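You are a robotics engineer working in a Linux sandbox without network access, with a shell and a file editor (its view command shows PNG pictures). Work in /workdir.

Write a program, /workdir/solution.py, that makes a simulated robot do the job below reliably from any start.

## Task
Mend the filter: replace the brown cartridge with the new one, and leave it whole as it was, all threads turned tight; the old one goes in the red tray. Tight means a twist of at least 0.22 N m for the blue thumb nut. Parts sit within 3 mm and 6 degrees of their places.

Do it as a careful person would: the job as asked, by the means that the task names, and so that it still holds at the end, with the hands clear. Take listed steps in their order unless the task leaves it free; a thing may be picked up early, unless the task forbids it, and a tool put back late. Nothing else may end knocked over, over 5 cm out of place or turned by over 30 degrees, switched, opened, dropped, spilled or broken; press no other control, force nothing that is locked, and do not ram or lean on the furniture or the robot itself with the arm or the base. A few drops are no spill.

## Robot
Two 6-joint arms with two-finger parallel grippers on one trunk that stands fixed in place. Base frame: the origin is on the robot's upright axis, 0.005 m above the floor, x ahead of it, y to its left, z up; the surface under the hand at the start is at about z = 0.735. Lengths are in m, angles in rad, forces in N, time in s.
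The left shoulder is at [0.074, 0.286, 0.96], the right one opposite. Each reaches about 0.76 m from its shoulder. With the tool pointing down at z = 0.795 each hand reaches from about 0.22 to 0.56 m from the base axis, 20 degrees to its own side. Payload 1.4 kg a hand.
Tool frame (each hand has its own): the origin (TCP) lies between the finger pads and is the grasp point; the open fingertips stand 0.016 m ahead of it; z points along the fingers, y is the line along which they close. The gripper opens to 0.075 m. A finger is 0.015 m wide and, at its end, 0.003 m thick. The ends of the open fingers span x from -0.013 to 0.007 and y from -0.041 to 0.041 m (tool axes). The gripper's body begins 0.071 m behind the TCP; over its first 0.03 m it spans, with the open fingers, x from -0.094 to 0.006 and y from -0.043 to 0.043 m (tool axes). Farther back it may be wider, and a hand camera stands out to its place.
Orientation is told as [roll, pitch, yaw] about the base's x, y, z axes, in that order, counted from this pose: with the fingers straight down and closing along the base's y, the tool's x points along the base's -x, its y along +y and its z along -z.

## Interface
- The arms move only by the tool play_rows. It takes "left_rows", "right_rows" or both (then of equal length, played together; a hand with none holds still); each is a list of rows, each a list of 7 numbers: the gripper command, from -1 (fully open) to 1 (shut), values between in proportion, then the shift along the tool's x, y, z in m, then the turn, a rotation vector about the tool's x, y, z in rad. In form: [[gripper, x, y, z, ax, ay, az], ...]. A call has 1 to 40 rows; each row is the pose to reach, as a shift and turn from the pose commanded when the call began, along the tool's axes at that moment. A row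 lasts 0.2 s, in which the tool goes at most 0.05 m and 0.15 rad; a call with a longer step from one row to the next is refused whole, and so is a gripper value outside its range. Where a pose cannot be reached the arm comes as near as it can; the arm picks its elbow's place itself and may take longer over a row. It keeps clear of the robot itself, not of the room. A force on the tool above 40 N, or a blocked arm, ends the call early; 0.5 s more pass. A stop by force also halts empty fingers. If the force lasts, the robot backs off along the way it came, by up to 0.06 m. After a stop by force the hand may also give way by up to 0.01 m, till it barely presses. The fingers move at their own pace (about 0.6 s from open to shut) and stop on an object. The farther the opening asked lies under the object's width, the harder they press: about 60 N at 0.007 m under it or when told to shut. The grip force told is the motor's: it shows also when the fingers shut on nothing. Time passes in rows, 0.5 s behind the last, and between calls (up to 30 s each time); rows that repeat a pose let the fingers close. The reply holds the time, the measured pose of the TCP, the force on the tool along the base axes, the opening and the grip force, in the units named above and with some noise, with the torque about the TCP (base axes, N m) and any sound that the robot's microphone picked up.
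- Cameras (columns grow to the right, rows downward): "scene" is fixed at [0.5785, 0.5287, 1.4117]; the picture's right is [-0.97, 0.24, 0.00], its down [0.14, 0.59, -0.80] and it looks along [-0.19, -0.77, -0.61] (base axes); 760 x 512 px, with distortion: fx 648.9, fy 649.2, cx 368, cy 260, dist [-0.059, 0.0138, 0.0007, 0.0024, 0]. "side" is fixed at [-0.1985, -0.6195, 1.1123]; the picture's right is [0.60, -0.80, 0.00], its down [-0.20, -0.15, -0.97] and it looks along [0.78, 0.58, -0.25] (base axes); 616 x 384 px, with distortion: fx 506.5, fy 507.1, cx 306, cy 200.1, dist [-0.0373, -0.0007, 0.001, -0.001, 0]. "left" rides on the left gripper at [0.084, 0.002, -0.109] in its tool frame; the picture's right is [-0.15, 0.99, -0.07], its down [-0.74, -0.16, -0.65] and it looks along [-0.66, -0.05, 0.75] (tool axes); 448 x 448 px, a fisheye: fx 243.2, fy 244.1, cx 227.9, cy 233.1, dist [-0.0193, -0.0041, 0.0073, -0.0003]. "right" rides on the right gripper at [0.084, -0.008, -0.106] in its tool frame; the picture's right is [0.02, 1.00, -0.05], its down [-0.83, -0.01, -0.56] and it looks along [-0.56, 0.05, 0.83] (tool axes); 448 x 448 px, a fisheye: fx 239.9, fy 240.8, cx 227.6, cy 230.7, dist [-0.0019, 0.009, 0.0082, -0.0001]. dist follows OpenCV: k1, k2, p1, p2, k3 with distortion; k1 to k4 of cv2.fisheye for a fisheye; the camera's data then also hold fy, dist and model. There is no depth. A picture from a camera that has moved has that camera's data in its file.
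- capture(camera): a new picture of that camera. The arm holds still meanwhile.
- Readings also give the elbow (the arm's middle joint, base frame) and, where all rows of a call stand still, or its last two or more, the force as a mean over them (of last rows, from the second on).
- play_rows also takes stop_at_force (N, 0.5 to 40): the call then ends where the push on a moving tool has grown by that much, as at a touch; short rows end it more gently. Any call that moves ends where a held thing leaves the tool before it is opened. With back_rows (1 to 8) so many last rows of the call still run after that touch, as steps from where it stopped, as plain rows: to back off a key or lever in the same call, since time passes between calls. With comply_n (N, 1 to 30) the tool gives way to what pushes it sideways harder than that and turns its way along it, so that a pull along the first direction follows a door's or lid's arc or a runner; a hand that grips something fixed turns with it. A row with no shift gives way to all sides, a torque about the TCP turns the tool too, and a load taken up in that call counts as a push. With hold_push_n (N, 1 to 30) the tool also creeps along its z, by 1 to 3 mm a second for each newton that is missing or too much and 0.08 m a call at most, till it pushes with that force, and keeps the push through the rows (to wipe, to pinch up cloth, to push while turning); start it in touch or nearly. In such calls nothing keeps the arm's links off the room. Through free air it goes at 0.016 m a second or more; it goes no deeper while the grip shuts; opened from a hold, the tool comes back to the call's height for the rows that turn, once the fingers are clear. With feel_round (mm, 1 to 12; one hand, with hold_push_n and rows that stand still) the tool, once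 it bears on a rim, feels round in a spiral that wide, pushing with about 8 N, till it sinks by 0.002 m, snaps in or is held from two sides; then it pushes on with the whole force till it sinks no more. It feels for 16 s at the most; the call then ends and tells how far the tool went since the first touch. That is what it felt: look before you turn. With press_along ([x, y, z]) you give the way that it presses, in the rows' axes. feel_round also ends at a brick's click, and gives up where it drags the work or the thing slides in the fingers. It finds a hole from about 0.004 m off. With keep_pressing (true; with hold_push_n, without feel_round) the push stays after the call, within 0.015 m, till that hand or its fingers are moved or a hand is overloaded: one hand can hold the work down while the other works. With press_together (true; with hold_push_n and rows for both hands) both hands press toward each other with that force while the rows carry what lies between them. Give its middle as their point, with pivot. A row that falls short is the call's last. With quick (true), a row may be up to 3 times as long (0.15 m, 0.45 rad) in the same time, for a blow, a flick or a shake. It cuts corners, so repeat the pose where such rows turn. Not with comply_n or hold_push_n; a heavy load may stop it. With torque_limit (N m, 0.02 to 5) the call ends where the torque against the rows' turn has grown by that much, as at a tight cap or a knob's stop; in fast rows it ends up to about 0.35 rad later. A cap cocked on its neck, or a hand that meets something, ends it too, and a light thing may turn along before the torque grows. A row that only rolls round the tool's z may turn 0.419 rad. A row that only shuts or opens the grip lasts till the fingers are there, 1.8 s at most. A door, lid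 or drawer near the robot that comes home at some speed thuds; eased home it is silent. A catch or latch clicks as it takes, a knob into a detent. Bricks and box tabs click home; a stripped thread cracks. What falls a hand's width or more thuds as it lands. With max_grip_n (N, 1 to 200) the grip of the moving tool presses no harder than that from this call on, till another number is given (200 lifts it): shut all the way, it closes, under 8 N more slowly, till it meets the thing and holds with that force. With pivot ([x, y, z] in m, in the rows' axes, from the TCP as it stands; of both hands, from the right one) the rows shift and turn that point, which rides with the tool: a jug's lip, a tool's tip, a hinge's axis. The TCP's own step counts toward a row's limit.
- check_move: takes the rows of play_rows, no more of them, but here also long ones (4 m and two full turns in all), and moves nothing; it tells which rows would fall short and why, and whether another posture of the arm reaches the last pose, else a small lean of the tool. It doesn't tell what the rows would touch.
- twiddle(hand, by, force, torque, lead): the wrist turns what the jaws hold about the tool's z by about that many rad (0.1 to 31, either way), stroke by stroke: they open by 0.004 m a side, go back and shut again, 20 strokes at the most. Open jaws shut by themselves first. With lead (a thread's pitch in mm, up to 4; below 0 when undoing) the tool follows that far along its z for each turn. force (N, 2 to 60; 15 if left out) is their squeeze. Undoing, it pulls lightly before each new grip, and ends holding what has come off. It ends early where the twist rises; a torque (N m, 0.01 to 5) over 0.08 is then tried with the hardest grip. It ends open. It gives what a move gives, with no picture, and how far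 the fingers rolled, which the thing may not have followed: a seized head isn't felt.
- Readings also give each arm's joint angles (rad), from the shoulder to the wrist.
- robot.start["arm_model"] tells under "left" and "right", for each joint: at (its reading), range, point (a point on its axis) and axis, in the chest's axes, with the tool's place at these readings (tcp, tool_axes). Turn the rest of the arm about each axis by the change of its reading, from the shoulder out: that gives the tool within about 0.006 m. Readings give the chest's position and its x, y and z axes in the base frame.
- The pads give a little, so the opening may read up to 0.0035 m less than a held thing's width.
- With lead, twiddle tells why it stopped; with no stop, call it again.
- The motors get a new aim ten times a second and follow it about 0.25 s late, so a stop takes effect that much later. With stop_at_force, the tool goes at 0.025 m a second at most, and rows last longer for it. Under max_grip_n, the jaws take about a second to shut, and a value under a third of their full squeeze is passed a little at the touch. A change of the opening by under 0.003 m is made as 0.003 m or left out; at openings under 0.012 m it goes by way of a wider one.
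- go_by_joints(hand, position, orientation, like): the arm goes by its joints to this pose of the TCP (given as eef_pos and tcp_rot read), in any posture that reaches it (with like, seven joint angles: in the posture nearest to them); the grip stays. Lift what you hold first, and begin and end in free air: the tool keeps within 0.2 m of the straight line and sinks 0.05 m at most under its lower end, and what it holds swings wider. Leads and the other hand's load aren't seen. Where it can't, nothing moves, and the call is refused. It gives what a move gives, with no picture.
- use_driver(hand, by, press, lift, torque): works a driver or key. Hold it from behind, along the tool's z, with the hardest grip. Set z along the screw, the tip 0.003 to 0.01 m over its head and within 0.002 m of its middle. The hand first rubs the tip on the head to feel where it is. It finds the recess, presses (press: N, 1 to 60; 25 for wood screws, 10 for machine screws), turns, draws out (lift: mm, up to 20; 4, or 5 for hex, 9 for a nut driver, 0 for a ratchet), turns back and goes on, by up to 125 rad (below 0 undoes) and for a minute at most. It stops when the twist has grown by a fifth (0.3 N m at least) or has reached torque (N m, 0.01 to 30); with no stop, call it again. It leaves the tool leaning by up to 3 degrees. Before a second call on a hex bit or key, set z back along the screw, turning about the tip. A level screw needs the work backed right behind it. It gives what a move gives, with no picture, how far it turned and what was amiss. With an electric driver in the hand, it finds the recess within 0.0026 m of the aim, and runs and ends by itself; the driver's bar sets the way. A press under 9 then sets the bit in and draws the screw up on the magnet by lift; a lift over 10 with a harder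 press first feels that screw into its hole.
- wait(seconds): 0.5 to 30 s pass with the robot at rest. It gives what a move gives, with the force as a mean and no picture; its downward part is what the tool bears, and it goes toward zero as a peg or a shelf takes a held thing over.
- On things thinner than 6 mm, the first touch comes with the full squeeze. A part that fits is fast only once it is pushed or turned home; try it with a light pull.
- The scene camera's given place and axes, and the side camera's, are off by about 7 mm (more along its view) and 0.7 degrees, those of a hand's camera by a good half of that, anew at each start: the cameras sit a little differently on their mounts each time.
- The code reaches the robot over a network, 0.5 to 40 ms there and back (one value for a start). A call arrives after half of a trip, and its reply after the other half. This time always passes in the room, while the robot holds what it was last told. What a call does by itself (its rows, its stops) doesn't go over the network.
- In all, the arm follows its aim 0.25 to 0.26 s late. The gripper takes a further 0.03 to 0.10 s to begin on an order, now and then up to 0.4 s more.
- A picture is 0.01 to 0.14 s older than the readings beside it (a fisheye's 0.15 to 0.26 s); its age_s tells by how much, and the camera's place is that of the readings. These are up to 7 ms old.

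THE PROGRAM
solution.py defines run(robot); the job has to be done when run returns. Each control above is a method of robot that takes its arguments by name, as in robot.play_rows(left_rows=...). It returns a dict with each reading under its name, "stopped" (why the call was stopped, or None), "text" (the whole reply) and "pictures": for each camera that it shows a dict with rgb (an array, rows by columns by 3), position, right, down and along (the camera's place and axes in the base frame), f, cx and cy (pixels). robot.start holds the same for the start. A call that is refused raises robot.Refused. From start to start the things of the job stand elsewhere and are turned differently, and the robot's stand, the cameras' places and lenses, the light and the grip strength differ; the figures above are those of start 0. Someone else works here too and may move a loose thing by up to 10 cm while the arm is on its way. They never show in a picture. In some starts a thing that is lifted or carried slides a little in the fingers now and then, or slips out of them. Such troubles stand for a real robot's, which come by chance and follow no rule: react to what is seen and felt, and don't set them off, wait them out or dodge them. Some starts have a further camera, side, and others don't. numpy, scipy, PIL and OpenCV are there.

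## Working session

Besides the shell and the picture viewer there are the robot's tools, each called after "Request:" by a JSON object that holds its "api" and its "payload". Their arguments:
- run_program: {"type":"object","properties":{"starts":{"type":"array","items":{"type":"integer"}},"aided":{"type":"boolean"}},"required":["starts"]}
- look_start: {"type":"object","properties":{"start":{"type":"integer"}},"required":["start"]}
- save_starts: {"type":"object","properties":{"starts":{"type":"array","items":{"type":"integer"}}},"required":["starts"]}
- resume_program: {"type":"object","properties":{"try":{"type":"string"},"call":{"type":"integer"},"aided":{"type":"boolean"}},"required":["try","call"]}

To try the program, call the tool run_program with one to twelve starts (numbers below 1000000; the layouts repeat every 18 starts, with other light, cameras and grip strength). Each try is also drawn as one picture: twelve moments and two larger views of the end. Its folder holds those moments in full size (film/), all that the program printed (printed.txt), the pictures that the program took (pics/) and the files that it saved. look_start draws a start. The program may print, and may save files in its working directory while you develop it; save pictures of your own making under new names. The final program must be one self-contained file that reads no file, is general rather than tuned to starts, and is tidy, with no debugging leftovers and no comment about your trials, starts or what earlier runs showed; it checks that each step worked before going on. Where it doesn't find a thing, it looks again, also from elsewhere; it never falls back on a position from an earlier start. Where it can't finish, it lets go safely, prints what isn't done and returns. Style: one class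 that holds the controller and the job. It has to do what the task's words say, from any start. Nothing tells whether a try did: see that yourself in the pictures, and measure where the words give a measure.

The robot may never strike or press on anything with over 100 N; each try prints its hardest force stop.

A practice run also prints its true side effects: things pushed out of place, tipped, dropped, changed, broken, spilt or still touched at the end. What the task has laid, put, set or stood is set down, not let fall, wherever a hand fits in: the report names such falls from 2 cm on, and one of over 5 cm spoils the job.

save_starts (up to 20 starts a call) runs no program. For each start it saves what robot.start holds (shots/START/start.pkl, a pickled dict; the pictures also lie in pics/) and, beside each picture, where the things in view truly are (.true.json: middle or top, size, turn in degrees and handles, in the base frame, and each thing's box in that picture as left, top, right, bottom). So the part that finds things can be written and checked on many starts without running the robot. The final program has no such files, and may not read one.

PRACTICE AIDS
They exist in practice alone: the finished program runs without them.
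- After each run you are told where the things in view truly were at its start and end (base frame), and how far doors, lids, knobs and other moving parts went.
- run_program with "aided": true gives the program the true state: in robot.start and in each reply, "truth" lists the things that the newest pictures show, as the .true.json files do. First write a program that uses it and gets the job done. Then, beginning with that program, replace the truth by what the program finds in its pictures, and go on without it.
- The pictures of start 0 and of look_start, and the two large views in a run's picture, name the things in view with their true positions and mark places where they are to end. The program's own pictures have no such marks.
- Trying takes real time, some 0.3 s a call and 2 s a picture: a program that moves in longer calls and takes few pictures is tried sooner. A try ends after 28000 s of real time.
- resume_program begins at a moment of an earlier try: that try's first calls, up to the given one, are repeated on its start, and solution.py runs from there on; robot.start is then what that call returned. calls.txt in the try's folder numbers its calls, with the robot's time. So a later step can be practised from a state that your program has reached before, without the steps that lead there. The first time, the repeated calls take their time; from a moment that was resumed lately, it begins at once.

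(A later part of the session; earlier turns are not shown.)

```bash
cd /workdir && wc -l src/*.py && cat src/a_core.py
```

```text
  418 src/a_core.py
  693 src/b_job.py
 1111 total
"""Mend the water filter: strip the stack, swap the cartridge, rebuild it and tighten the nut.

Every part is found by fitting its outline to the hand camera's picture. The same fits give the
camera's seat on the gripper and the offsets of the joint readings.
"""
from types import SimpleNamespace

import cv2
import numpy as np
from scipy.spatial.transform import Rotation

UP = np.array([0.0, 0.0, 1.0])

# The arms.
SHOULDER = {"left": np.array([0.06, 0.3, 0.96]), "right": np.array([0.06, -0.3, 0.96])}
SHOULDER_OUT, UPPER_ARM, FOREARM, FOREARM_BEND, WRIST_LINK = 0.02, 0.264, 0.2522, 0.2402, 0.074
WRIST = np.array([-0.044, 0.0, -0.1663])
JOINT_LOW = np.array([-2.0, -1.2, 0.5, -1.536, -1.5, -2.06])
JOINT_HIGH = np.array([2.0, 2.0, 3.05, 1.536, 1.5, 2.06])
PLAY = np.array([0.003, 0.007, 0.005, 0.003, 0.004, 0.003])
FINGER_EDGE = np.array([[-0.0302, 0.0, -0.0167], [-0.0063, 0.0, 0.0158], [0.0056, 0.0, 0.016],
                        [0.0064, 0.0025, 0.016], [0.0066, 0.0072, -0.0114], [0.0068, 0.0189, -0.04]])

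# How each material differs from its surroundings, as weights on the logarithms of R, G and B.
WHITE, BLUE, ORANGE, BROWN, BLACK, CLEAR = range(6)
TINT = np.array([[-0.8, 0.0, 1.1], [-0.6, 0.0, 0.6], [1.1, -0.9, 0.0],
                 [0.3, -1.0, 0.0], [-0.5, -0.2, 0.0], [-1.8, -0.4, 2.2]])

# Upright cone pieces: material, x, y, lower radius, lower z, upper radius, upper z.
BASE = [(WHITE, 0, 0, 0.0651, 0.0, 0.0651, 0.0165), (WHITE, 0, 0, 0.0651, 0.0165, 0.056, 0.026)]
BORE = (BLACK, 0, 0, 0.0093, 0.085, 0.0093, 0.0851)
SHAPES = {
    "old cartridge": [(BROWN, 0, 0, 0.0215, 0.0, 0.0215, 0.084), (BROWN, 0, 0, 0.0215, 0.084, 0.0205, 0.085)],
    "new cartridge": [(WHITE, 0, 0, 0.0217, 0.0, 0.0217, 0.084), (WHITE, 0, 0, 0.0217, 0.084, 0.0205, 0.085), BORE],
    "plate": [(ORANGE, 0, 0, 0.0217, 0.0005, 0.0217, 0.0035), (ORANGE, 0, 0, 0.0108, 0.0035, 0.0108, 0.0155)],
    "flask": [(CLEAR, 0, 0, 0.0285, 0.0, 0.0285, 0.102), (CLEAR, 0, 0, 0.0285, 0.102, 0.023, 0.108)],
    "washer": [(BLACK, 0, 0, 0.014, 0.0005, 0.014, 0.0095)],
    "nut": [(BLUE, 0, 0, 0.0081, 0.0, 0.0081, 0.0142), (BLUE, 0, 0, 0.0124, 0.0142, 0.0124, 0.0255)]
    + [(BLUE, 0.0121 * np.cos(a), 0.0121 * np.sin(a), 0.0049, 0.0142, 0.0049, 0.0255)
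       for a in np.arange(6) * np.pi / 3],
}
SEAT = {"old cartridge": 0.026, "new cartridge": 0.026, "plate": 0.111, "flask": 0.026, "washer": 0.134, "nut": 0.144}
ROD_TOP, FILTER_TOP, THREAD_TOP, PITCH = 0.155, 0.176, 0.150, 0.001
CATCH = {"flask": 0.051, "new cartridge": 0.043}
SEATED_WITHIN = {"nut": 0.002, "flask": 0.0045}
SPOUT = np.array([(0.048, 0.07), (0.048, 0.09), (0.048, 0.11), (0.05, 0.13), (0.057, 0.142), (0.067, 0.149),
                  (0.078, 0.15), (0.089, 0.147), (0.1, 0.14), (0.109, 0.128), (0.114, 0.114), (0.116, 0.102)])

# How each part is held: the point of the tool that meets its axis, how high on it, its width and the squeeze.
CARTRIDGE_GRIP = SimpleNamespace(point=np.array([-0.003, 0.0, 0.005]), height=0.074, width=0.0424, squeeze=25)
GRIPS = {
    "old cartridge": CARTRIDGE_GRIP,
    "new cartridge": CARTRIDGE_GRIP,
    "plate": SimpleNamespace(point=np.array([-0.001, 0.0, 0.011]), height=0.0115, width=0.021, squeeze=30),
    "flask": SimpleNamespace(point=np.array([-0.003, 0.0, 0.005]), height=0.092, width=0.0567, squeeze=25),
    "washer": SimpleNamespace(point=np.array([-0.001, 0.0, 0.012]), height=0.0065, width=0.027, squeeze=25),
    "nut": SimpleNamespace(point=np.array([-0.002, 0.0, 0.003]), height=0.02, width=0.0297, squeeze=40),
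}
OPEN = 0.075
TIGHT, FIRM = 0.22, 0.4

Slipped = InterruptedError


def spin(vector):
    return Rotation.from_rotvec(vector).as_matrix()


def rotvec(matrix):
    return Rotation.from_matrix(matrix).as_rotvec()


def norm(vectors):
    return np.linalg.norm(vectors, axis=-1)


def unit(vectors):
    return vectors / (norm(vectors)[..., None] + 1e-12)


def wrap(angle, period=2 * np.pi):
    return (angle + period / 2) % period - period / 2


def bearing(vector):
    return np.arctan2(vector[1], vector[0])


def heading(angle):
    return np.array([np.cos(angle), np.sin(angle), 0.0])


def attitude(yaw, lean):
    """Tool axes with level jaws, facing along yaw, the fingers leaning that way from straight down."""
    return spin(yaw * UP) @ spin([0.0, np.pi - lean, 0.0])


def joints_for(side, position, axes):
    """Joint angles for a tool pose; the arm is stretched toward one that is too far."""
    wrist = position + axes @ WRIST - SHOULDER[side]
    swing = bearing(wrist)
    local = spin(-swing * UP) @ axes
    pitch = np.arctan2(local[0, 2], local[2, 2]) % (2 * np.pi)
    out = norm(wrist[:2]) - SHOULDER_OUT - WRIST_LINK * np.sin(pitch)
    rise = wrist[2] - WRIST_LINK * np.cos(pitch)
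    span = np.hypot(out, rise)
    elbow = np.arccos(np.clip((span**2 - UPPER_ARM**2 - FOREARM**2) / (2 * UPPER_ARM * FOREARM), -1, 1))
    lift = np.arctan2(out, rise) - np.arctan2(FOREARM * np.sin(elbow), UPPER_ARM + FOREARM * np.cos(elbow))
    return np.array([swing, lift, elbow + FOREARM_BEND, pitch - lift - elbow - FOREARM_BEND,
                     np.arcsin(local[1, 2]), np.arctan2(-local[1, 0], local[1, 1])])


def pose_for(side, angles):
    """Tool position and axes at these joint angles, and the Jacobian (shift over turn)."""
    swing = spin(angles[0] * UP)
    pitch = angles[1:4].sum()
    slopes = np.array([np.pi / 2, angles[1], angles[1] + angles[2] - FOREARM_BEND, pitch, pitch - np.pi / 2])
    ways = np.c_[np.sin(slopes), 0 * slopes, np.cos(slopes)] @ swing.T
    links = ways * np.array([SHOULDER_OUT, UPPER_ARM, FOREARM, WRIST_LINK, 0.0])[:, None]
    hubs = SHOULDER[side] + np.vstack([np.zeros(3), np.cumsum(links, axis=0)])
    axes = swing @ spin([0.0, pitch, 0.0]) @ spin([-angles[4], 0.0, 0.0]) @ spin(-angles[5] * UP)
    position = hubs[-1] - axes @ WRIST
    pins = np.array([UP, swing[:, 1], swing[:, 1], swing[:, 1], ways[4], -axes[:, 2]])
    return position, axes, np.vstack([np.cross(pins, position - hubs).T, pins.T])


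def stack_shape(names):
    """The base with these parts seated on it; the flask is too faint to count."""
    pieces = [np.array(SHAPES[name]) + SEAT[name] * np.array([0, 0, 0, 0, 1, 0, 1]) for name in names if name != "flask"]
    return np.vstack([BASE] + pieces)


def cast(shape, eye, rays):
    """Where along each ray it enters each piece; infinite for a miss."""
    _, x, y, low_r, low_z, top_r, top_z = np.asarray(shape, float).T
    dx, dy, dz = (rays[:, [i]] for i in range(3))
    dz = np.where(abs(dz) < 1e-9, 1e-9, dz)
    near, far = np.sort([(low_z - eye[2]) / dz, (top_z - eye[2]) / dz], axis=0)
    slope = (top_r - low_r) / (top_z - low_z)
    radius, x, y = low_r + slope * (eye[2] - low_z), eye[0] - x, eye[1] - y
    a, b, c = dx**2 + dy**2 - (slope * dz) ** 2, x * dx + y * dy - radius * slope * dz, x**2 + y**2 - radius**2
    root = b * b - a * c
    wall = (-b - np.sqrt(np.maximum(root, 0))) / a
    through_wall = (root > 0) & (wall >= near) & (wall <= far)
    return np.where((a * near + 2 * b) * near + c <= 0, near, np.where(through_wall, wall, np.inf))


def outline(shape, eye, focal):
    """Points where a material ends as seen from eye, their outward steps of one pixel, and that material."""
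    shape = np.asarray(shape, float)
    points, tangents, owners = [], [], []
    for index, (_, x, y, low_r, low_z, top_r, top_z) in enumerate(shape):
        pixel = norm(eye - [x, y, top_z]) / focal
        count = int(np.clip(np.pi * low_r / pixel, 10, 80))
        ring = np.exp(2j * np.pi * np.arange(count) / count)
        for radius, z in ((low_r, low_z), (top_r, top_z)):
            points.append(np.c_[x + radius * ring.real, y + radius * ring.imag, np.full(count, z)])
            tangents.append(np.c_[-ring.imag, ring.real, np.zeros(count)])
        away = eye[:2] - [x, y]
        radius = low_r + (top_r - low_r) / (top_z - low_z) * (eye[2] - low_z)
        half = np.arccos(np.clip(radius / (norm(away) + 1e-9), -1, 1))
        steps = int((top_z - low_z) / pixel / 4)
        for angle in bearing(away) + np.array([half, -half]):
            start, end = [x, y, low_z] + low_r * heading(angle), [x, y, top_z] + top_r * heading(angle)
            points.append(start + (np.arange(steps)[:, None] + 0.5) / max(steps, 1) * (end - start))
            tangents.append(np.tile(end - start, (steps, 1)))
        owners += [index] * (2 * count + 2 * steps)
    points, owners = np.vstack(points), np.array(owners)
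    rays = points - eye
    normals = unit(np.cross(rays, np.vstack(tangents))) * norm(rays)[:, None] / focal
    depth = np.array([cast(shape, eye, rays + side * normals) for side in (0.15, -0.15)])
    own = np.isfinite(depth[:, np.arange(len(points)), owners])
    alike = np.isfinite(depth.min(axis=2)) & (shape[depth.argmin(axis=2), 0] == shape[owners, 0])
    keep = (own[0] != own[1]) & (own == alike).all(axis=0)
    normals[own[0]] *= -1
    return points[keep], normals[keep], shape[owners[keep], 0].astype(int)


def finger_outline(width, eye, focal):
    """The same for the two fingers, in the tool's frame."""
    points, normals = [], []
    for side in (1, -1):
        corners = (FINGER_EDGE + [0, width / 2, 0]) * [1, side, 1]
        for start, end in zip(corners, corners[1:]):
            line = start + np.linspace(0.15, 0.85, 8)[:, None] * (end - start)
            points.append(line)
            normals.append(side * unit(np.cross(end - start, line - eye)) * norm(line - eye)[:, None] / focal)
    points = np.vstack(points)
    return points, np.vstack(normals), np.full(len(points), BLACK)


def flask_outline(eye, focal):
    """The same for the flask, of which only the mouth and the two faces of the far shoulder are sharp."""
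    bend = np.array([0.021, 0.101])
    outward = unit(np.array([eye[2] - bend[1], norm(eye[:2]) + bend[0]]))
    points, normals = [], []
    for radius, z, half, side, count in ((0.0283, 0, 0, 1, 26), (0.025, 0, np.pi, -1, 30),
                                         (*bend + 0.004 * outward, np.pi, 1, 10), (*bend + 0.0068 * outward, np.pi, 1, 30)):
        out = np.array([heading(bearing(eye) + half + angle) for angle in np.linspace(-0.95, 0.95, count)])
        points.append(radius * out + z * UP)
        normals.append(side * unit(np.cross(points[-1] - eye, np.cross(UP, out))) * norm(points[-1] - eye)[:, None] / focal)
    points = np.vstack(points)
    return points, np.vstack(normals), np.full(len(points), CLEAR)


def make_view(picture):
    """A hand camera's picture, made ready for measuring."""
    rgb = cv2.GaussianBlur(np.asarray(picture["rgb"], np.float32), (0, 0), 0.6)
    left, _, right = np.linalg.svd(np.array([picture["right"], picture["down"], picture["along"]], float).T)
    clear = cv2.erode((rgb.max(axis=2) > 8).astype(np.float32), np.ones((7, 7)), borderValue=0)
    return SimpleNamespace(
        rgb=rgb, log=np.log(rgb + 12), clear=clear, eye=np.array(picture["position"], float), axes=left @ right,
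        focal=np.array([picture["f"], picture.get("fy", picture["f"])]),
        centre=np.array([picture["cx"], picture["cy"]]), bend=np.r_[picture["dist"][3::-1], 1.0])


def project(view, points):
    local = (points - view.eye) @ view.axes
    off_axis = norm(local[..., :2]) + 1e-12
    angle = np.minimum(np.arctan2(off_axis, local[..., 2]), 1.4)
    return local[..., :2] * (angle * np.polyval(view.bend, angle**2) / off_axis)[..., None] * view.focal + view.centre


def sample(image, pixels):
    grid = np.asarray(pixels, np.float32).reshape(len(pixels), -1, 2)
    values = cv2.remap(image, grid, None, cv2.INTER_LINEAR, borderMode=cv2.BORDER_REPLICATE)
    return values.reshape(pixels.shape[:-1] + image.shape[2:])


def hide_gripper(view, position, axes, width):
    """Marks the pixels that show the gripper as not to be measured."""
    root = np.array([[-0.09, 0, -0.06], [0.005, 0, -0.06], [0.005, 0.028, -0.06]])
    hulls = [(hull + [0, width / 2, 0]) * [1, side, 1] for side in (1, -1)
             for hull in (FINGER_EDGE[:5], np.vstack([FINGER_EDGE[[0, 1, 4, 5]], root]))]
    hulls.append(np.array([(x, y, z) for x in (0.006, -0.094) for y in (-0.06, 0.06) for z in (-0.058, -0.1)]))
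    mask = np.zeros(view.clear.shape, np.uint8)
    for hull in hulls:
        cv2.fillConvexPoly(mask, cv2.convexHull(project(view, position + hull @ axes.T).round().astype(np.int32)), 1)
    mask[int(0.82 * len(mask)):] = 1
    view.clear[cv2.dilate(mask, cv2.getStructuringElement(cv2.MORPH_ELLIPSE, (7, 7))) > 0] = 0


def edge_offsets(view, pixels, normals, tints, reach):
    """For each outline point, how far outward the nearest edge of the right colours lies, and its contrast."""
    steps = np.arange(-reach - 1, reach + 1.01, 0.25)
    line = pixels[:, None] + steps[None, :, None] * normals[:, None]
    rgb, steps = sample(view.rgb, line), steps[4:-4]
    fall = (rgb[:, :-8] - rgb[:, 8:]) / (rgb.mean(axis=1, keepdims=True) + 12)
    response = np.einsum("ijk,ik->ij", fall, tints)
    best = (response * (1 - 0.3 * (steps / max(reach, 4)) ** 2)).argmax(axis=1)
    peak = response[np.arange(len(best)), best]
    weight = np.maximum(response - 0.6 * peak[:, None], 0) * (abs(steps - steps[best, None]) < 1.6) + 1e-9
    inside = (best > 0) & (best < len(steps) - 1)
    return (weight * steps).sum(axis=1) / weight.sum(axis=1), np.where(inside, peak, 0)


def trace(view, shape, position, axes):
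    """A shape's outline in a view: points, pixels, outward normals and materials. A number stands for the fingers."""
    eye, focal = (view.eye - position) @ axes, view.focal[0]
    if shape is SHAPES["flask"]:
        points, steps, materials = flask_outline(eye, focal)
    else:
        points, steps, materials = (finger_outline if np.isscalar(shape) else outline)(shape, eye, focal)
    points = position + points @ axes.T
    pixels = project(view, points)
    return points, pixels, unit(project(view, points + steps @ axes.T) - pixels), materials


def align(view, shape, position, axes, spread, reaches=(5, 3, 2, 2), usable=None):
    """Refines a pose, whose covariance (shift, turn) is spread, until the outline lies on the picture's edges."""
    prior = np.linalg.inv(spread)
    fit = SimpleNamespace(position=position, axes=axes, quality=0.0, knowledge=np.zeros((6, 6)))
    for reach in reaches:
        points, pixels, normals, materials = trace(view, shape, fit.position, fit.axes)
        seen = sample(view.clear, pixels) > 0.9
        if usable:
            seen &= usable(points, materials)
        if seen.sum() < 10:
            fit.quality = 0.0
            return fit
        points, pixels, normals, materials = points[seen], pixels[seen], normals[seen], materials[seen]
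        offsets, contrast = edge_offsets(view, pixels, normals, TINT[materials], reach)
        slopes = ((project(view, points + 1e-5 * np.eye(3)[:, None]) - pixels) * normals).sum(axis=2).T / 1e-5
        slopes = np.c_[slopes, np.cross(points - fit.position, slopes)]
        pull = prior @ np.r_[position - fit.position, rotvec(axes @ fit.axes.T)]
        step = np.zeros(6)
        for tolerance in (0.6, 0.4, 0.3, 0.25):
            misfit = (offsets - slopes @ step) / (tolerance * reach)
            weighted = slopes * ((np.clip(contrast / 0.12, 0, 1) / (1 + misfit**2) / (0.25 * reach)) ** 2)[:, None]
            fit.knowledge = slopes.T @ weighted
            step = np.linalg.solve(fit.knowledge + prior, weighted.T @ offsets + pull)
        fit.position, fit.axes = fit.position + step[:3], spin(step[3:]) @ fit.axes
        fit.pixels, fit.materials = pixels, materials
        fit.matched = (abs(offsets - slopes @ step) < 0.9) & (contrast > 0.05)
        fit.quality = fit.matched.mean()
    return fit


def scan(view, shape, middle, axes, radius):
    """The best place for a shape on the level plane within a square round middle, and its score from 0 to 1."""
    points, pixels, normals, materials = trace(view, shape, middle, axes)
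    pick = slice(None, None, max(1, len(points) // 90))
    points, pixels, normals, materials = points[pick], pixels[pick], normals[pick], materials[pick]
    step = 1.5 * norm(points - view.eye).mean() / view.focal[0]
    ticks = np.linspace(-radius, radius, 2 * int(radius / step) + 3)
    shifts = np.stack(np.meshgrid(ticks, ticks), axis=-1).reshape(-1, 2)
    slopes = (project(view, points + 1e-4 * np.eye(3)[:2, None]) - pixels) / 1e-4
    moved = (pixels[:, None] + shifts @ slopes.transpose(1, 0, 2)).astype(np.float32)
    normals = 1.7 * normals[:, None].astype(np.float32)
    fall = sample(view.log, moved - normals) - sample(view.log, moved + normals)
    votes = np.clip(np.einsum("ijk,ik->ij", fall, TINT[materials]) / 0.25, -0.5, 1)
    weights = np.bincount(materials)[materials] ** -0.5
    seen = sample(view.clear, moved) * weights[:, None] / weights.sum()
    scores = (votes * seen).sum(axis=0) / np.maximum(seen.sum(axis=0), 0.7)
    return middle + np.r_[shifts[scores.argmax()], 0], scores.max()


def spread(shift, turn, axes=np.eye(3)):
    """Covariance of a pose from its standard deviations along and about these axes."""
    frame = np.kron(np.eye(2), axes)
    return frame @ np.diag(np.r_[np.ones(3) * shift, np.ones(3) * turn] ** 2) @ frame.T


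def search(view, shape, middle, radius, axes=np.eye(3)):
    """Likely places of a shape within radius of middle, the best first, each with its score."""
    count = int(np.ceil(radius / 0.04))
    ticks = (2 * np.arange(count) + 1 - count) * radius / count
    tiles = middle + np.array([(x, y, 0) for x in ticks for y in ticks if np.hypot(x, y) < radius + 0.02])
    tiles = tiles[unit(tiles - view.eye) @ view.axes[:, 2] > 0.5]
    return sorted((scan(view, shape, tile, axes, radius / count) for tile in tiles), key=lambda found: -found[1])


def level_grid(middle, radius, step):
    ticks = np.arange(-radius, radius + step / 2, step)
    return middle + np.stack([*np.meshgrid(ticks, ticks), np.zeros((len(ticks), len(ticks)))], axis=-1)


def spout_direction(sightings):
    """The direction in which thin streaks follow the spout's curve, from (view, filter fit) pairs."""
    angles = np.radians(np.arange(0, 360, 2))
    knots = np.arange(len(SPOUT))
    out, high = (np.interp(np.arange(0, knots[-1], 0.25), knots, column) for column in SPOUT.T)
    curves = np.array([out[:, None] * heading(angle) + high[:, None] * UP for angle in angles])
    votes, counts = 0.0, 0.5
    for view, fit in sightings:
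        pixels = project(view, fit.position + curves @ fit.axes.T)
        across = unit(np.gradient(pixels, axis=1))[..., ::-1] * [1, -1]
        across *= 0.004 * view.focal[0] / norm(fit.position + curves - view.eye)[..., None]
        left, right = (sample(view.log, pixels + 2.5 * side * across) for side in (1, -1))
        inner = np.array([sample(view.log, pixels + side * across) for side in (-0.8, -0.4, 0, 0.4, 0.8)])
        streak = np.minimum(norm(inner - left), norm(inner - right)).mean(axis=0) - 0.5 * norm(left - right)
        seen = sample(view.clear, pixels)
        votes, counts = votes + seen * np.clip(streak, 0, 0.12), counts + seen
    return angles[np.sqrt(votes / counts).sum(axis=1).argmax()]


def bare_table(views, middle, things):
    """Points of the table round middle, and how far each lies from an edge or from anything that is not bare table."""
    grid = level_grid(middle, 0.45, 0.01)
    near = abs(norm(grid - middle) - 0.12) < 0.03
    votes, slopes, counts = np.zeros(near.shape), np.zeros((2, *grid.shape)), np.full(near.shape, 0.1)
    for view in views:
        pixels = project(view, grid)
        seen, colour = sample(view.clear, pixels) > 0.9, sample(cv2.blur(view.log, (3, 3)), pixels)
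        if (seen & near).sum() > 30:
            change = colour - np.median(colour[seen & near], axis=0)
            light = change.mean(axis=2)
            alike = (norm(change - light[..., None]) < 0.11 + 0.15 * abs(light)) & (abs(light) < 0.65)
            votes += seen * np.where(alike, 1.0, -0.8)
            seen = cv2.erode(seen.astype(np.uint8), np.ones((3, 3)))
            slopes += seen[..., None] * np.clip(np.gradient(change - 0.65 * light[..., None], axis=(0, 1)), -0.07, 0.07)
            counts += seen
    edges = np.hypot(*norm(slopes)) / counts > 0.052
    bare = (votes > 0) & ~edges
    for way in map(heading, np.radians(np.arange(120, 240, 1.5))):
        steps = ((grid @ way - max(things @ way)) / 0.01).clip(0).astype(int)
        square = norm(way[0] * slopes[1] + way[1] * slopes[0]) > 0.97 * np.hypot(*norm(slopes))
        lengths = np.bincount(steps[edges & square & (steps > 11)], minlength=1)
        if lengths.max() > 25:
            bare &= steps < lengths.argmax()
    room = 0.01 * cv2.distanceTransform(np.pad(bare, 1).astype(np.uint8), cv2.DIST_L2, 5)[1:-1, 1:-1]
    patches = cv2.connectedComponents((room > 0.025).astype(np.uint8))[1]
    return grid, room * np.isin(patches, patches[near & (patches > 0)])


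def red_tray(view, middle, radius):
    """The middle of the red tray's underside, if the view shows most of it within radius of middle."""
    step = 0.004
    grid = level_grid(middle, radius, step)
    pixels = project(view, grid + 0.022 * UP)
    red, green, blue = np.moveaxis(sample(view.log, pixels), -1, 0)
    mask = (sample(view.clear, pixels) > 0.9) & (red - green > 0.55) & (green - blue < 0.36 * (red - green))
    mask = cv2.morphologyEx(mask.astype(np.uint8), cv2.MORPH_OPEN, np.ones((3, 3)))
    joined = cv2.morphologyEx(mask, cv2.MORPH_CLOSE, np.ones((9, 9)))
    for patch in sorted(cv2.findContours(joined, cv2.RETR_EXTERNAL, cv2.CHAIN_APPROX_SIMPLE)[0], key=cv2.contourArea)[::-1]:
        centre, sides, _ = cv2.minAreaRect(patch)
        if min(sides) * step > 0.1 and max(sides) * step < 0.2 and cv2.contourArea(patch) > 0.4 * np.prod(sides):
            return grid[0, 0] + step * np.r_[centre, 0]
    return None


def gripper_points(width):
    """Points on the outside of the gripper and its camera, in the tool's frame."""
    z = np.linspace(-0.06, 0.016, 14)
    front = np.interp(z, [-0.06, -0.035, -0.017, 0.016], [-0.088, -0.048, -0.03, -0.006])
    thick = np.interp(z, [-0.06, -0.011, 0.016], [0.026, 0.007, 0.003])
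    fingers = [np.c_[0.007 + share * (front - 0.007), side * (width / 2 + layer * thick), z]
               for share in np.linspace(0, 1, 7) for layer in (0, 1) for side in (1, -1)]
    body = [(x, y, -0.07) for x in np.linspace(-0.094, 0.006, 9) for y in np.linspace(-0.05, 0.05, 9)]
    wrist = [WRIST * [1, 1, 0] + 0.05 * heading(angle) - depth * UP for angle in range(6) for depth in (0.11, 0.15, 0.19)]
    camera = [(x, y, -0.095) for x in np.linspace(0.02, 0.11, 7) for y in (-0.02, 0.0, 0.02)]
    return np.vstack(fingers + [body, wrist, camera])


def clearance(points, posts):
    """The least gap between these points and upright posts (x, y, radius, top)."""
    sideways = norm(points[:, None, :2] - posts[:, :2]) - posts[:, 2]
    return np.maximum(sideways, points[:, [2]] - posts[:, 3]).min()
```

```bash
cd /workdir && sed -n 1,420p src/b_job.py
```

```text
class FilterJob:
    """Controller and job. Poses are those of the working arm, with its joint offsets put right."""

    def __init__(self, robot):
        self.robot = robot
        self.arms = {side: SimpleNamespace(side=side, bias=np.zeros(6), slack=np.zeros(6), jaws=-1.0,
                                           camera=None, camera_quality=0.0) for side in SHOULDER}
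        self.arm = self.arms["left"]
        self.stack = ["old cartridge", "plate", "flask", "washer", "nut"]
        self.places = {}
        self.held = None
        self.spout = 0.0
        self.table = None
        self.read(robot.start)

    # Moving

    def read(self, reply):
        for side, arm in self.arms.items():
            axes = Rotation.from_euler("xyz", reply[side + "_tcp_rot"]).as_matrix() @ attitude(0, 0)
            arm.angles = joints_for(side, np.array(reply[side + "_eef_pos"]), axes)
            arm.position, arm.axes, _ = pose_for(side, arm.angles + arm.bias)
            arm.width = reply[side + "_gripper_width"]
            arm.twist = reply[side + "_moment"][2]

    def play(self, poses, touching=False, trim=None, **options):
        """Plays one row per pose (None holds still) and tells whether the call was stopped.

        Each joint is led by its friction's play, or by trim where that is given. What then remains of
        the miss is taken as sag and made up for in the next move, unless the hand is touching something.
        """
        arm = self.arm
        angles, lead, aim = arm.angles, np.clip(arm.slack, -PLAY, PLAY), arm.angles + arm.slack
        origin, frame, _ = pose_for(arm.side, aim)
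        rows = []
        for pose in poses:
            if pose is not None:
                goal = joints_for(arm.side, *pose) - arm.bias
                angles, lead = goal, np.clip(lead + 3 * (goal - angles), -PLAY, PLAY)
                aim = angles + (lead if trim is None else trim)
            position, axes, _ = pose_for(arm.side, aim)
            rows.append(np.r_[arm.jaws, (position - origin) @ frame, rotvec(frame.T @ axes)].tolist())
        reply = self.robot.play_rows(**{arm.side + "_rows": rows}, **options)
        self.read(reply)
        arm.slack = np.zeros(6) if reply["stopped"] else aim - arm.angles
        if not touching:
            arm.slack = np.clip(arm.slack, -PLAY, PLAY)
        if self.held and arm.width < 0.4 * self.held.width:
            raise Slipped
        return bool(reply["stopped"])

    def margin(self, position, axes):
        """How far the joints stay from their limits in this pose."""
        angles = joints_for(self.arm.side, position, axes) - np.outer([0, 1], self.arm.bias)
        return min((angles - JOINT_LOW).min(), (JOINT_HIGH - angles).min())

    def within_reach(self, position, axes):
        """These axes, leaned away from the shoulder as far as the position needs."""
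        hinge = np.cross(heading(self.facing(position)), UP)
        choices = [spin(lean * hinge) @ axes for lean in np.arange(0, 0.9, 0.02)]
        return next((choice for choice in choices if self.margin(position, choice) > 0.04), axes)

    def facing(self, position):
        return bearing(position - SHOULDER[self.arm.side])

    def move(self, position, axes=None, pace=0.035, leaning=False, touching=False):
        """Goes straight to a pose; leaning lets the tool tilt where the way is out of reach."""
        arm = self.arm
        start, frame = arm.position, arm.axes
        axes = frame if axes is None else axes
        swing = np.diff([wrap(bearing(tool[:, 1]) - np.pi / 2 - self.facing(at)) + self.facing(at)
                         for at, tool in ((start, frame), (position, axes))])[0]
        rest = rotvec(spin(-swing * UP) @ axes @ frame.T)
        shares = np.linspace(0, 1, 2 + int(max(norm(position - start) / 0.04, abs(swing) / 0.3)))[1:]
        poses = [(start, frame)]
        for share in shares:
            at, tool = start + share * (position - start), spin(share * swing * UP) @ spin(share * rest) @ frame
            before, turned = poses[-1]
            turn = rotvec((self.within_reach(at, tool) if leaning else tool) @ turned.T)
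            count = int(max(norm(at - before) / pace, norm(turn) / 0.11)) + 1
            parts = np.r_[1:count, count - np.array([0.5, 0.15, 0.0] if share == 1 else [0.0])] / count
            poses += [(before + part * (at - before), spin(part * turn) @ turned) for part in parts]
        for first in range(1, len(poses), 39):
            if self.play(poses[first:first + 39] + [None], touching):
                raise RuntimeError("the arm met something on its way")

    def travel(self, position, axes):
        """Goes to a pose over the top of everything on the table."""
        hang = GRIPS[self.held.name].height + 0.015 if self.held else 0.02
        level = self.places["filter"][2] + FILTER_TOP + hang + 0.015
        here = self.arm.position
        if here[2] < level - 0.01:
            self.move(np.r_[here[:2], level], leaning=True)
        self.move(np.r_[position[:2], max(level, position[2])], axes, pace=0.041, leaning=True)
        if position[2] < level:
            self.move(position, axes, leaning=True)

    def set_jaws(self, width, squeeze=40):
        self.arm.jaws = float(np.clip(1 - 2 * width / OPEN, -1, 1))
        self.play([None] * 2, touching=True, max_grip_n=squeeze)

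    def settle(self, goal, tolerance, tries=4):
        """Moves to the pose that goal measures, until a new measurement agrees."""
        for _ in range(tries):
            position, axes = goal()
            miss = (position - self.arm.position) * [1, 1, 0.7]
            if norm(miss) < tolerance and norm(rotvec(axes @ self.arm.axes.T)) < 0.015 + 6 * tolerance:
                break
            self.move(position, axes, pace=0.015)
        return position, axes

    def lower(self, position, axes, depth):
        """Sinks from a pose in small steps, by depth at most; tells whether something came to bear the hand.

        The two joints with the least friction steer the held part back onto its line after each step.
        """
        arm, offset = self.arm, self.held.position / 2
        down = joints_for(arm.side, position - 0.005 * UP, axes) - joints_for(arm.side, position, axes)
        trim = np.clip(np.clip(arm.slack, -PLAY, PLAY) + 3 * down, -PLAY, PLAY)
        heights = [arm.position[2]] * 2
        for sunk in np.arange(0.002, depth + self.give() + 0.006, 0.002):
            self.play([(position - sunk * UP, axes)], touching=True, trim=trim)
            heights.append(arm.position[2])
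            if heights[-1] - position[2] + sunk > self.give() and heights[-3] - heights[-1] < 0.0016:
                return True
            miss = position + axes @ offset - arm.position - arm.axes @ offset
            slopes = pose_for(arm.side, arm.angles + arm.bias)[2][:2, [0, 3]]
            trim[[0, 3]] = np.clip(trim[[0, 3]] + 0.7 * np.linalg.solve(slopes, miss[:2]), -0.012, 0.012)
        return False

    def give(self):
        """How far the aim must lie under the hand for a push of a few newtons."""
        return 0.012 * norm((self.arm.position - SHOULDER[self.arm.side])[:2])

    def rub(self, position, axes, radius):
        """Circles round a pose under a light push, so that the held part can find its way onto what it rests on."""
        middle = np.r_[position[:2], self.arm.position[2] - self.give() - 0.001]
        radii = radius * np.r_[np.linspace(0, 1, 20), np.linspace(1, 0, 8)]
        self.play([(middle + out * heading(row), axes) for row, out in enumerate(radii)] + [None], touching=True)

    def stand_by(self):
        """Takes the hand up and out to its own side."""
        arm = self.arm
        outward = 0.9 * np.sign(SHOULDER[arm.side][1])
        self.move(np.r_[arm.position[:2], max(arm.position[2], 1.0)], leaning=True)
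        self.move(SHOULDER[arm.side] + 0.3 * heading(outward) + 0.07 * UP, attitude(outward, 0.3), 0.041, leaning=True)

    # Seeing

    def look(self):
        """A picture from the working hand. With open jaws it also tells how the camera sits on the gripper."""
        arm = self.arm
        view = make_view(self.robot.capture(camera=arm.side)["pictures"][arm.side])
        if arm.camera_quality < 0.96 and arm.width > 0.07:
            position, axes, _ = pose_for(arm.side, arm.angles)
            fit = align(view, arm.width, position, axes, spread(0.005, 0.004), (14, 10, 6, 4, 2, 2))
            if fit.quality >= arm.camera_quality:
                arm.camera, arm.camera_quality = ((view.eye - fit.position) @ fit.axes, fit.axes.T @ view.axes), fit.quality
        view.eye, view.axes = arm.position + arm.axes @ arm.camera[0], arm.axes @ arm.camera[1]
        hide_gripper(view, arm.position, arm.axes, arm.width)
        return view

    def look_from(self, target, height, yaw=0.0, lean=0.3):
        """A picture of target from a pose this high above it, with it clear of the fingers."""
        yaw += self.facing(target)
        position = target + height * UP - height * np.tan(lean + 0.1) * heading(yaw)
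        way = (position - SHOULDER[self.arm.side]) * [1, 1, 0]
        self.travel(position + unit(way) * (np.clip(norm(way), 0.27, 0.55) - norm(way)), attitude(yaw, lean))
        return self.look()

    def shape_of(self, name):
        return stack_shape(self.stack) if name == "filter" else SHAPES[name]

    def fit_upright(self, view, name, position, doubt, reaches=(5, 3, 2, 2)):
        """Fits the filter or a part that stands near position."""
        def usable(points, materials):
            return (materials == WHITE) | ((points[:, 2] > position[2] + 0.045) & (materials != BLUE))

        guesses = [(position, spin(turn * UP)) for turn in np.radians([0, 15, 30, 45] if name == "nut" else [0])]
        if name == "flask":
            guesses = [(position + depth * unit(position - view.eye), np.eye(3)) for depth in (0, 0.003, -0.003, 0.006, -0.006)]
            reaches = (2, 2, 2)
        fits = [align(view, self.shape_of(name), *guess, doubt, reaches, usable if name == "filter" else None) for guess in guesses]
        return max(fits, key=lambda fit: fit.quality)

    def spot(self, view, name, middle, radius, tilt=0.007):
        """The fit of something that stands on the table within radius of middle, or None."""
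        doubt = spread([0.01, 0.01, 0.003 + tilt / 4], [tilt, tilt, 0.3 if name == "nut" else 0.001])
        for position, score in search(view, self.shape_of(name), middle, radius)[:3]:
            fit = self.fit_upright(view, name, position, doubt, (8, 5, 3, 2, 2) if name == "filter" else (4, 3, 2, 2))
            fit.score = score
            if score > 0.25 and fit.quality > (0.55 if name in ("flask", "filter") or radius < 0.03 else 0.7):
                return fit
        return None

    def locate(self, name, view=None):
        """Where the filter or a part on the table stands now; if it has gone, it is sought from above."""
        view, known = view or self.look(), self.places[name]
        fit = self.spot(view, name, known, 0.02) or self.spot(view, name, known, 0.13)
        for yaw in (0.0, 0.6, -0.6):
            fit = fit or self.spot(self.look_from(known, 0.3, yaw), name, known, 0.16)
        if fit is None:
            raise RuntimeError(f"the {name} is not to be seen")
        self.places[name] = fit.position
        return fit

    def sight(self, name):
        """The pose of a part that is on the filter or on the table."""
        if name not in self.stack:
            return self.locate(name)
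        view = self.look()
        base = self.locate("filter", view)
        seat = SimpleNamespace(position=base.position + SEAT[name] * base.axes[:, 2], axes=base.axes, rise=0.0)
        if name == "flask":
            return seat
        doubt = spread([0.0006, 0.0006, 0.004], [0.007, 0.007, 0.3 if name == "nut" else 0.001])
        fit = self.fit_upright(view, name, seat.position + (name == "nut") * 0.003 * UP, doubt)
        fit.rise = (fit.position - seat.position)[2]
        return fit if fit.quality > 0.5 or name == "nut" else seat

    def watch(self, view):
        """Measures how far the held part has slid or swung in the fingers since they closed."""
        arm, held = self.arm, self.held
        shape, hinge = SHAPES[held.name], arm.axes[:, 1]
        pads = arm.position + arm.axes @ GRIPS[held.name].point
        hang, axes = arm.position + arm.axes @ held.first[0] - pads, arm.axes @ held.first[1]
        lever = np.block([[np.eye(3), np.cross(np.eye(3), hang).T], [np.zeros((3, 3)), np.eye(3)]])
        play = 0.0004 if held.name == "flask" else 0.001
        doubt = lever @ spread([0.0004, play, 0.002], [0.02, 0.006, 0.03], spin(bearing(hinge) * UP)) @ lever.T
        guesses = [(slide, swing) for slide in (0.0, 0.003, 0.006, 0.009) for swing in (0.0, 0.06, -0.06)]
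        best, merit = None, 0.5
        for slide, swing in guesses:
            if merit > 0.85:
                break
            turn = spin(swing * hinge)
            fit = align(view, shape, pads + turn @ (hang - slide * axes[:, 2]), turn @ axes, doubt,
                        (2, 2, 2) if held.name == "flask" else (4, 3, 2, 2))
            if fit.quality - 0.12 * bool(slide or swing) > merit:
                best, merit = fit, fit.quality - 0.12 * bool(slide or swing)
        if best:
            held.position, held.axes = (best.position - arm.position) @ arm.axes, arm.axes.T @ best.axes

    def calibrate(self, name):
        """Learns the offsets of the joint readings from several views of one upright thing."""
        arm = self.arm
        doubt = np.diag(np.repeat([0.015, 0.06, 0.1], 3) ** 2)
        tilt, sightings = 0.07, []
        for height, yaw, lean in ((0.3, 0, 0.3), (0.26, 0.8, 0.35), (0.24, 0.5, 0.05), (0.24, -0.5, 0.05),
                                  (0.26, -0.8, 0.35), (0.24, 0, 0.5)):
            view = self.look_from(self.places[name], height, yaw, lean)
            fit = self.spot(view, name, self.places[name], 0.13, tilt)
            if fit is None:
                continue
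            miss = np.r_[self.places[name] - fit.position, np.cross(fit.axes[:, 2], UP)[:2]]
            if norm(miss[:2]) > 0.02:
                doubt[6:8, 6:8] += 0.01 * np.eye(2)
            shift, turn = np.split(pose_for(arm.side, arm.angles + arm.bias)[2], 2)
            slopes = np.block([[shift + np.cross(turn.T, fit.position - arm.position).T, -np.eye(3)], [turn[:2], np.zeros((2, 3))]])
            noise = 2 * np.linalg.inv(fit.knowledge + 100 * np.eye(6)) + spread(0.0015, 0.004)
            gain = doubt @ slopes.T @ np.linalg.inv(slopes @ doubt @ slopes.T + noise[:5, :5])
            doubt = doubt - gain @ slopes @ doubt
            arm.bias, self.places[name] = arm.bias + gain[:6] @ miss, self.places[name] + gain[6:] @ miss
            arm.position, arm.axes, _ = pose_for(arm.side, arm.angles + arm.bias)
            sightings.append((view, fit))
        if len(sightings) < 3:
            raise RuntimeError(f"the {name} is not to be seen clearly")
        arm.camera_quality = 1.0
        return sightings

    def find_filter(self):
        """Looks over the table with both hands, and sets the nearer arm to work."""
        found = []
        for yaw in (0.0, -0.6, 0.6):
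            for self.arm in self.arms.values():
                shoulder = SHOULDER[self.arm.side]
                self.move(shoulder + [0.29, -0.1 * shoulder[1], 0.09], attitude(yaw * np.sign(shoulder[1]), 0.35), leaning=True)
                found.append(self.spot(self.look(), "filter", shoulder + [0.4, 0.0, -0.225], 0.45, 0.07))
            found = [fit for fit in found if fit and fit.quality > 0.65]
            if found:
                break
        else:
            raise RuntimeError("the filter is not to be seen")
        self.places["filter"] = max(found, key=lambda fit: fit.matched.sum()).position
        near, self.arm = sorted(self.arms.values(), key=lambda arm: norm(self.places["filter"] - SHOULDER[arm.side]))
        self.stand_by()
        self.arm = near

    def survey(self):
        """Finds the filter, its spout, the new cartridge, the tray and the bare table between them."""
        self.find_filter()
        sightings = self.calibrate("filter")
        self.spout = spout_direction(sightings)
        middle, shoulder = self.places["filter"], SHOULDER[self.arm.side]
        views, cartridges, trays = [view for view, _ in sightings[2:]], [], []
        for index, (swing, out) in enumerate(((0.6, 0.33), (0, 0.33), (-0.6, 0.33), (-0.4, 0.48), (0.4, 0.48), (1.0, 0.36), (-1.0, 0.36))):
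            yaw = self.facing(middle) + swing
            self.travel(np.r_[shoulder[:2], middle[2] + 0.3] + out * heading(yaw), attitude(yaw, 0.45))
            views.append(self.look())
            cartridge, tray = self.spot(views[-1], "new cartridge", middle, 0.45), red_tray(views[-1], middle, 0.8)
            if cartridge and cartridge.score > 0.55 and norm(cartridge.position - middle) > 0.07:
                cartridges.append(cartridge)
            if tray is not None:
                trays.append((norm(tray - views[-1].eye), tray))
            agreed = [one for one in cartridges if sum(norm(one.position - other.position) < 0.02 for other in cartridges) > 1]
            if index >= 2 and agreed and trays:
                break
        if not cartridges or not trays:
            raise RuntimeError("the red tray is not to be seen" if cartridges else "the new cartridge is not to be seen")
        self.places["new cartridge"] = max(agreed or cartridges, key=lambda fit: fit.score).position
        self.places["tray"] = min(trays, key=lambda seen: seen[0])[1]
        self.table = bare_table(views, middle, np.array([middle, self.places["tray"]]))

    # Planning

    def posts(self, without):
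        """Everything on the table but this part, as upright posts."""
        base = self.places["filter"]
        posts = [(*base[:2], 0.066, base[2] + 0.03)]
        posts += [(*(base + out * heading(self.spout))[:2], 0.005, base[2] + high + 0.005) for out, high in SPOUT[3:]]
        if without not in self.stack:
            posts.append((*base[:2], 0.03, base[2] + FILTER_TOP))
        for name, place in self.places.items():
            if name == "tray" and without != "old cartridge":
                posts.append((*place[:2], 0.1, place[2] + 0.03))
            elif name in SHAPES and name != without:
                posts.append((*place[:2], max(0.022, GRIPS[name].width / 2), place[2] + SHAPES[name][-1][6]))
        return np.array(posts)

    def grip_pose(self, name, foot, yaw, lean):
        axes = attitude(yaw, lean)
        return foot + GRIPS[name].height * UP - axes @ GRIPS[name].point, axes

    def best_yaw(self, name, foot, lean, yaws=None):
        """The cost and the yaw of the best way to hold a part whose foot is here."""
        base = self.places["filter"]
        on_rod = norm((foot - base)[:2]) < 0.02
        posts = self.posts(name)
        posts = posts[norm(posts[:, :2] - foot[:2]) > 0.02]
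        rise = base[2] + ROD_TOP + 0.015 - foot[2] if on_rod else 0.03
        points = gripper_points(min(OPEN, GRIPS[name].width + 0.018))
        ahead, choices = self.facing(foot), []
        for yaw in ahead + (np.radians(np.arange(-100, 101, 10)) if yaws is None else wrap(yaws - ahead)):
            position, axes = self.grip_pose(name, foot, yaw, lean)
            margin = min(self.margin(position + lift * UP, axes) for lift in (0, rise))
            hand = position + points @ axes.T
            gap = min(clearance(hand, posts), hand[:, 0].min() - 0.165)
            cost = 0.25 * abs(yaw - ahead) + 5 * max(0.15 - margin, 0) + 60 * max(0.04 - margin, 0)
            choices.append((cost + 60 * max((0.012 if on_rod else 0.025) - gap, 0) + 600 * max(0.005 - gap, 0), yaw))
        return min(choices)

    def best_grip(self, name, foot, goal=None, yaws=None):
        """Cost, yaw and lean for taking a part at foot, so that it can also be stood at goal."""
        choices = []
        for lean in np.radians(np.arange(-15, 56 if GRIPS[name].height > 0.05 else 36, 5)):
            cost, yaw = self.best_yaw(name, foot, lean, yaws)
            if goal is not None:
                cost += self.best_yaw(name, goal, lean)[0]
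            choices.append((cost + abs(lean - 0.12), yaw, lean))
        return min(choices)

    def free_spot(self, name, lean, wish):
        """A place on bare table, near wish, where the hand has room to stand this part."""
        grid, room = (array.reshape(-1, *array.shape[2:]) for array in self.table)
        out = norm((grid - SHOULDER[self.arm.side])[:, :2])
        cost = norm(grid - wish) + 1.5 * np.maximum(abs(out - 0.39) - 0.04, 0) + 6 * np.maximum(0.075 - room, 0)
        for other, place in self.places.items():
            apart = {"filter": 0.15, "tray": 0.15}.get(other, 0.14 if name == "flask" and "cartridge" in other else 0.08)
            cost += 20 * np.maximum(apart - norm((grid - place)[:, :2]), 0)
        cost[room < 0.04] = np.inf
        choices = []
        while np.isfinite(cost.min()) and len(choices) < 30:
            spot = grid[cost.argmin()]
            choices.append((cost.min() + 0.3 * self.best_yaw(name, spot, lean)[0], spot))
            cost[norm(grid - spot) < 0.035] = np.inf
        if not choices:
            raise RuntimeError(f"there is no room on the table for the {name}")
        return min(choices, key=lambda choice: choice[0])[1]

    # Handling

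    def held_lean(self):
        """The lean of the tool at which the held part is upright."""
        return np.arctan2(-self.held.axes[0, 2], -self.held.axes[2, 2])

    def held_foot(self):
        return self.arm.position + self.arm.axes @ self.held.position

    def carry_pose(self, foot, yaw):
        axes = attitude(yaw, self.held_lean())
        return foot - axes @ self.held.position, axes

    def close_on(self, name, yaw, lean, heights):
        """Comes down over a part by sight, through these heights, and grips it. Tells whether it is held."""
        arm, grip = self.arm, GRIPS[name]
        part = None

        def goal():
            nonlocal part
            part = self.sight(name)
            turn = wrap(bearing(part.axes[:, 0]) - yaw, np.pi / 3) if name == "nut" else 0.0
            position, axes = self.grip_pose(name, part.position + height * UP, yaw + turn, lean)
            if norm((position - arm.position)[:2]) > 0.012 + height / 2:
                raise LookupError
            return position, axes

        try:
            for height in heights:
                self.settle(goal, 0.0012 + height / 8, tries=1 if height else 4)
        except LookupError:
            return False
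        self.set_jaws(0.0, grip.squeeze)
        if abs(arm.width - grip.width) > 0.004:
            self.play([None] * 4, touching=True)
        if abs(arm.width - grip.width) > 0.004:
            self.set_jaws(grip.width + 0.018)
            return False
        first = (part.position - arm.position) @ arm.axes * [1, 0, 1], arm.axes.T @ part.axes
        self.held = SimpleNamespace(name=name, width=arm.width, first=first, position=first[0], axes=first[1])
```

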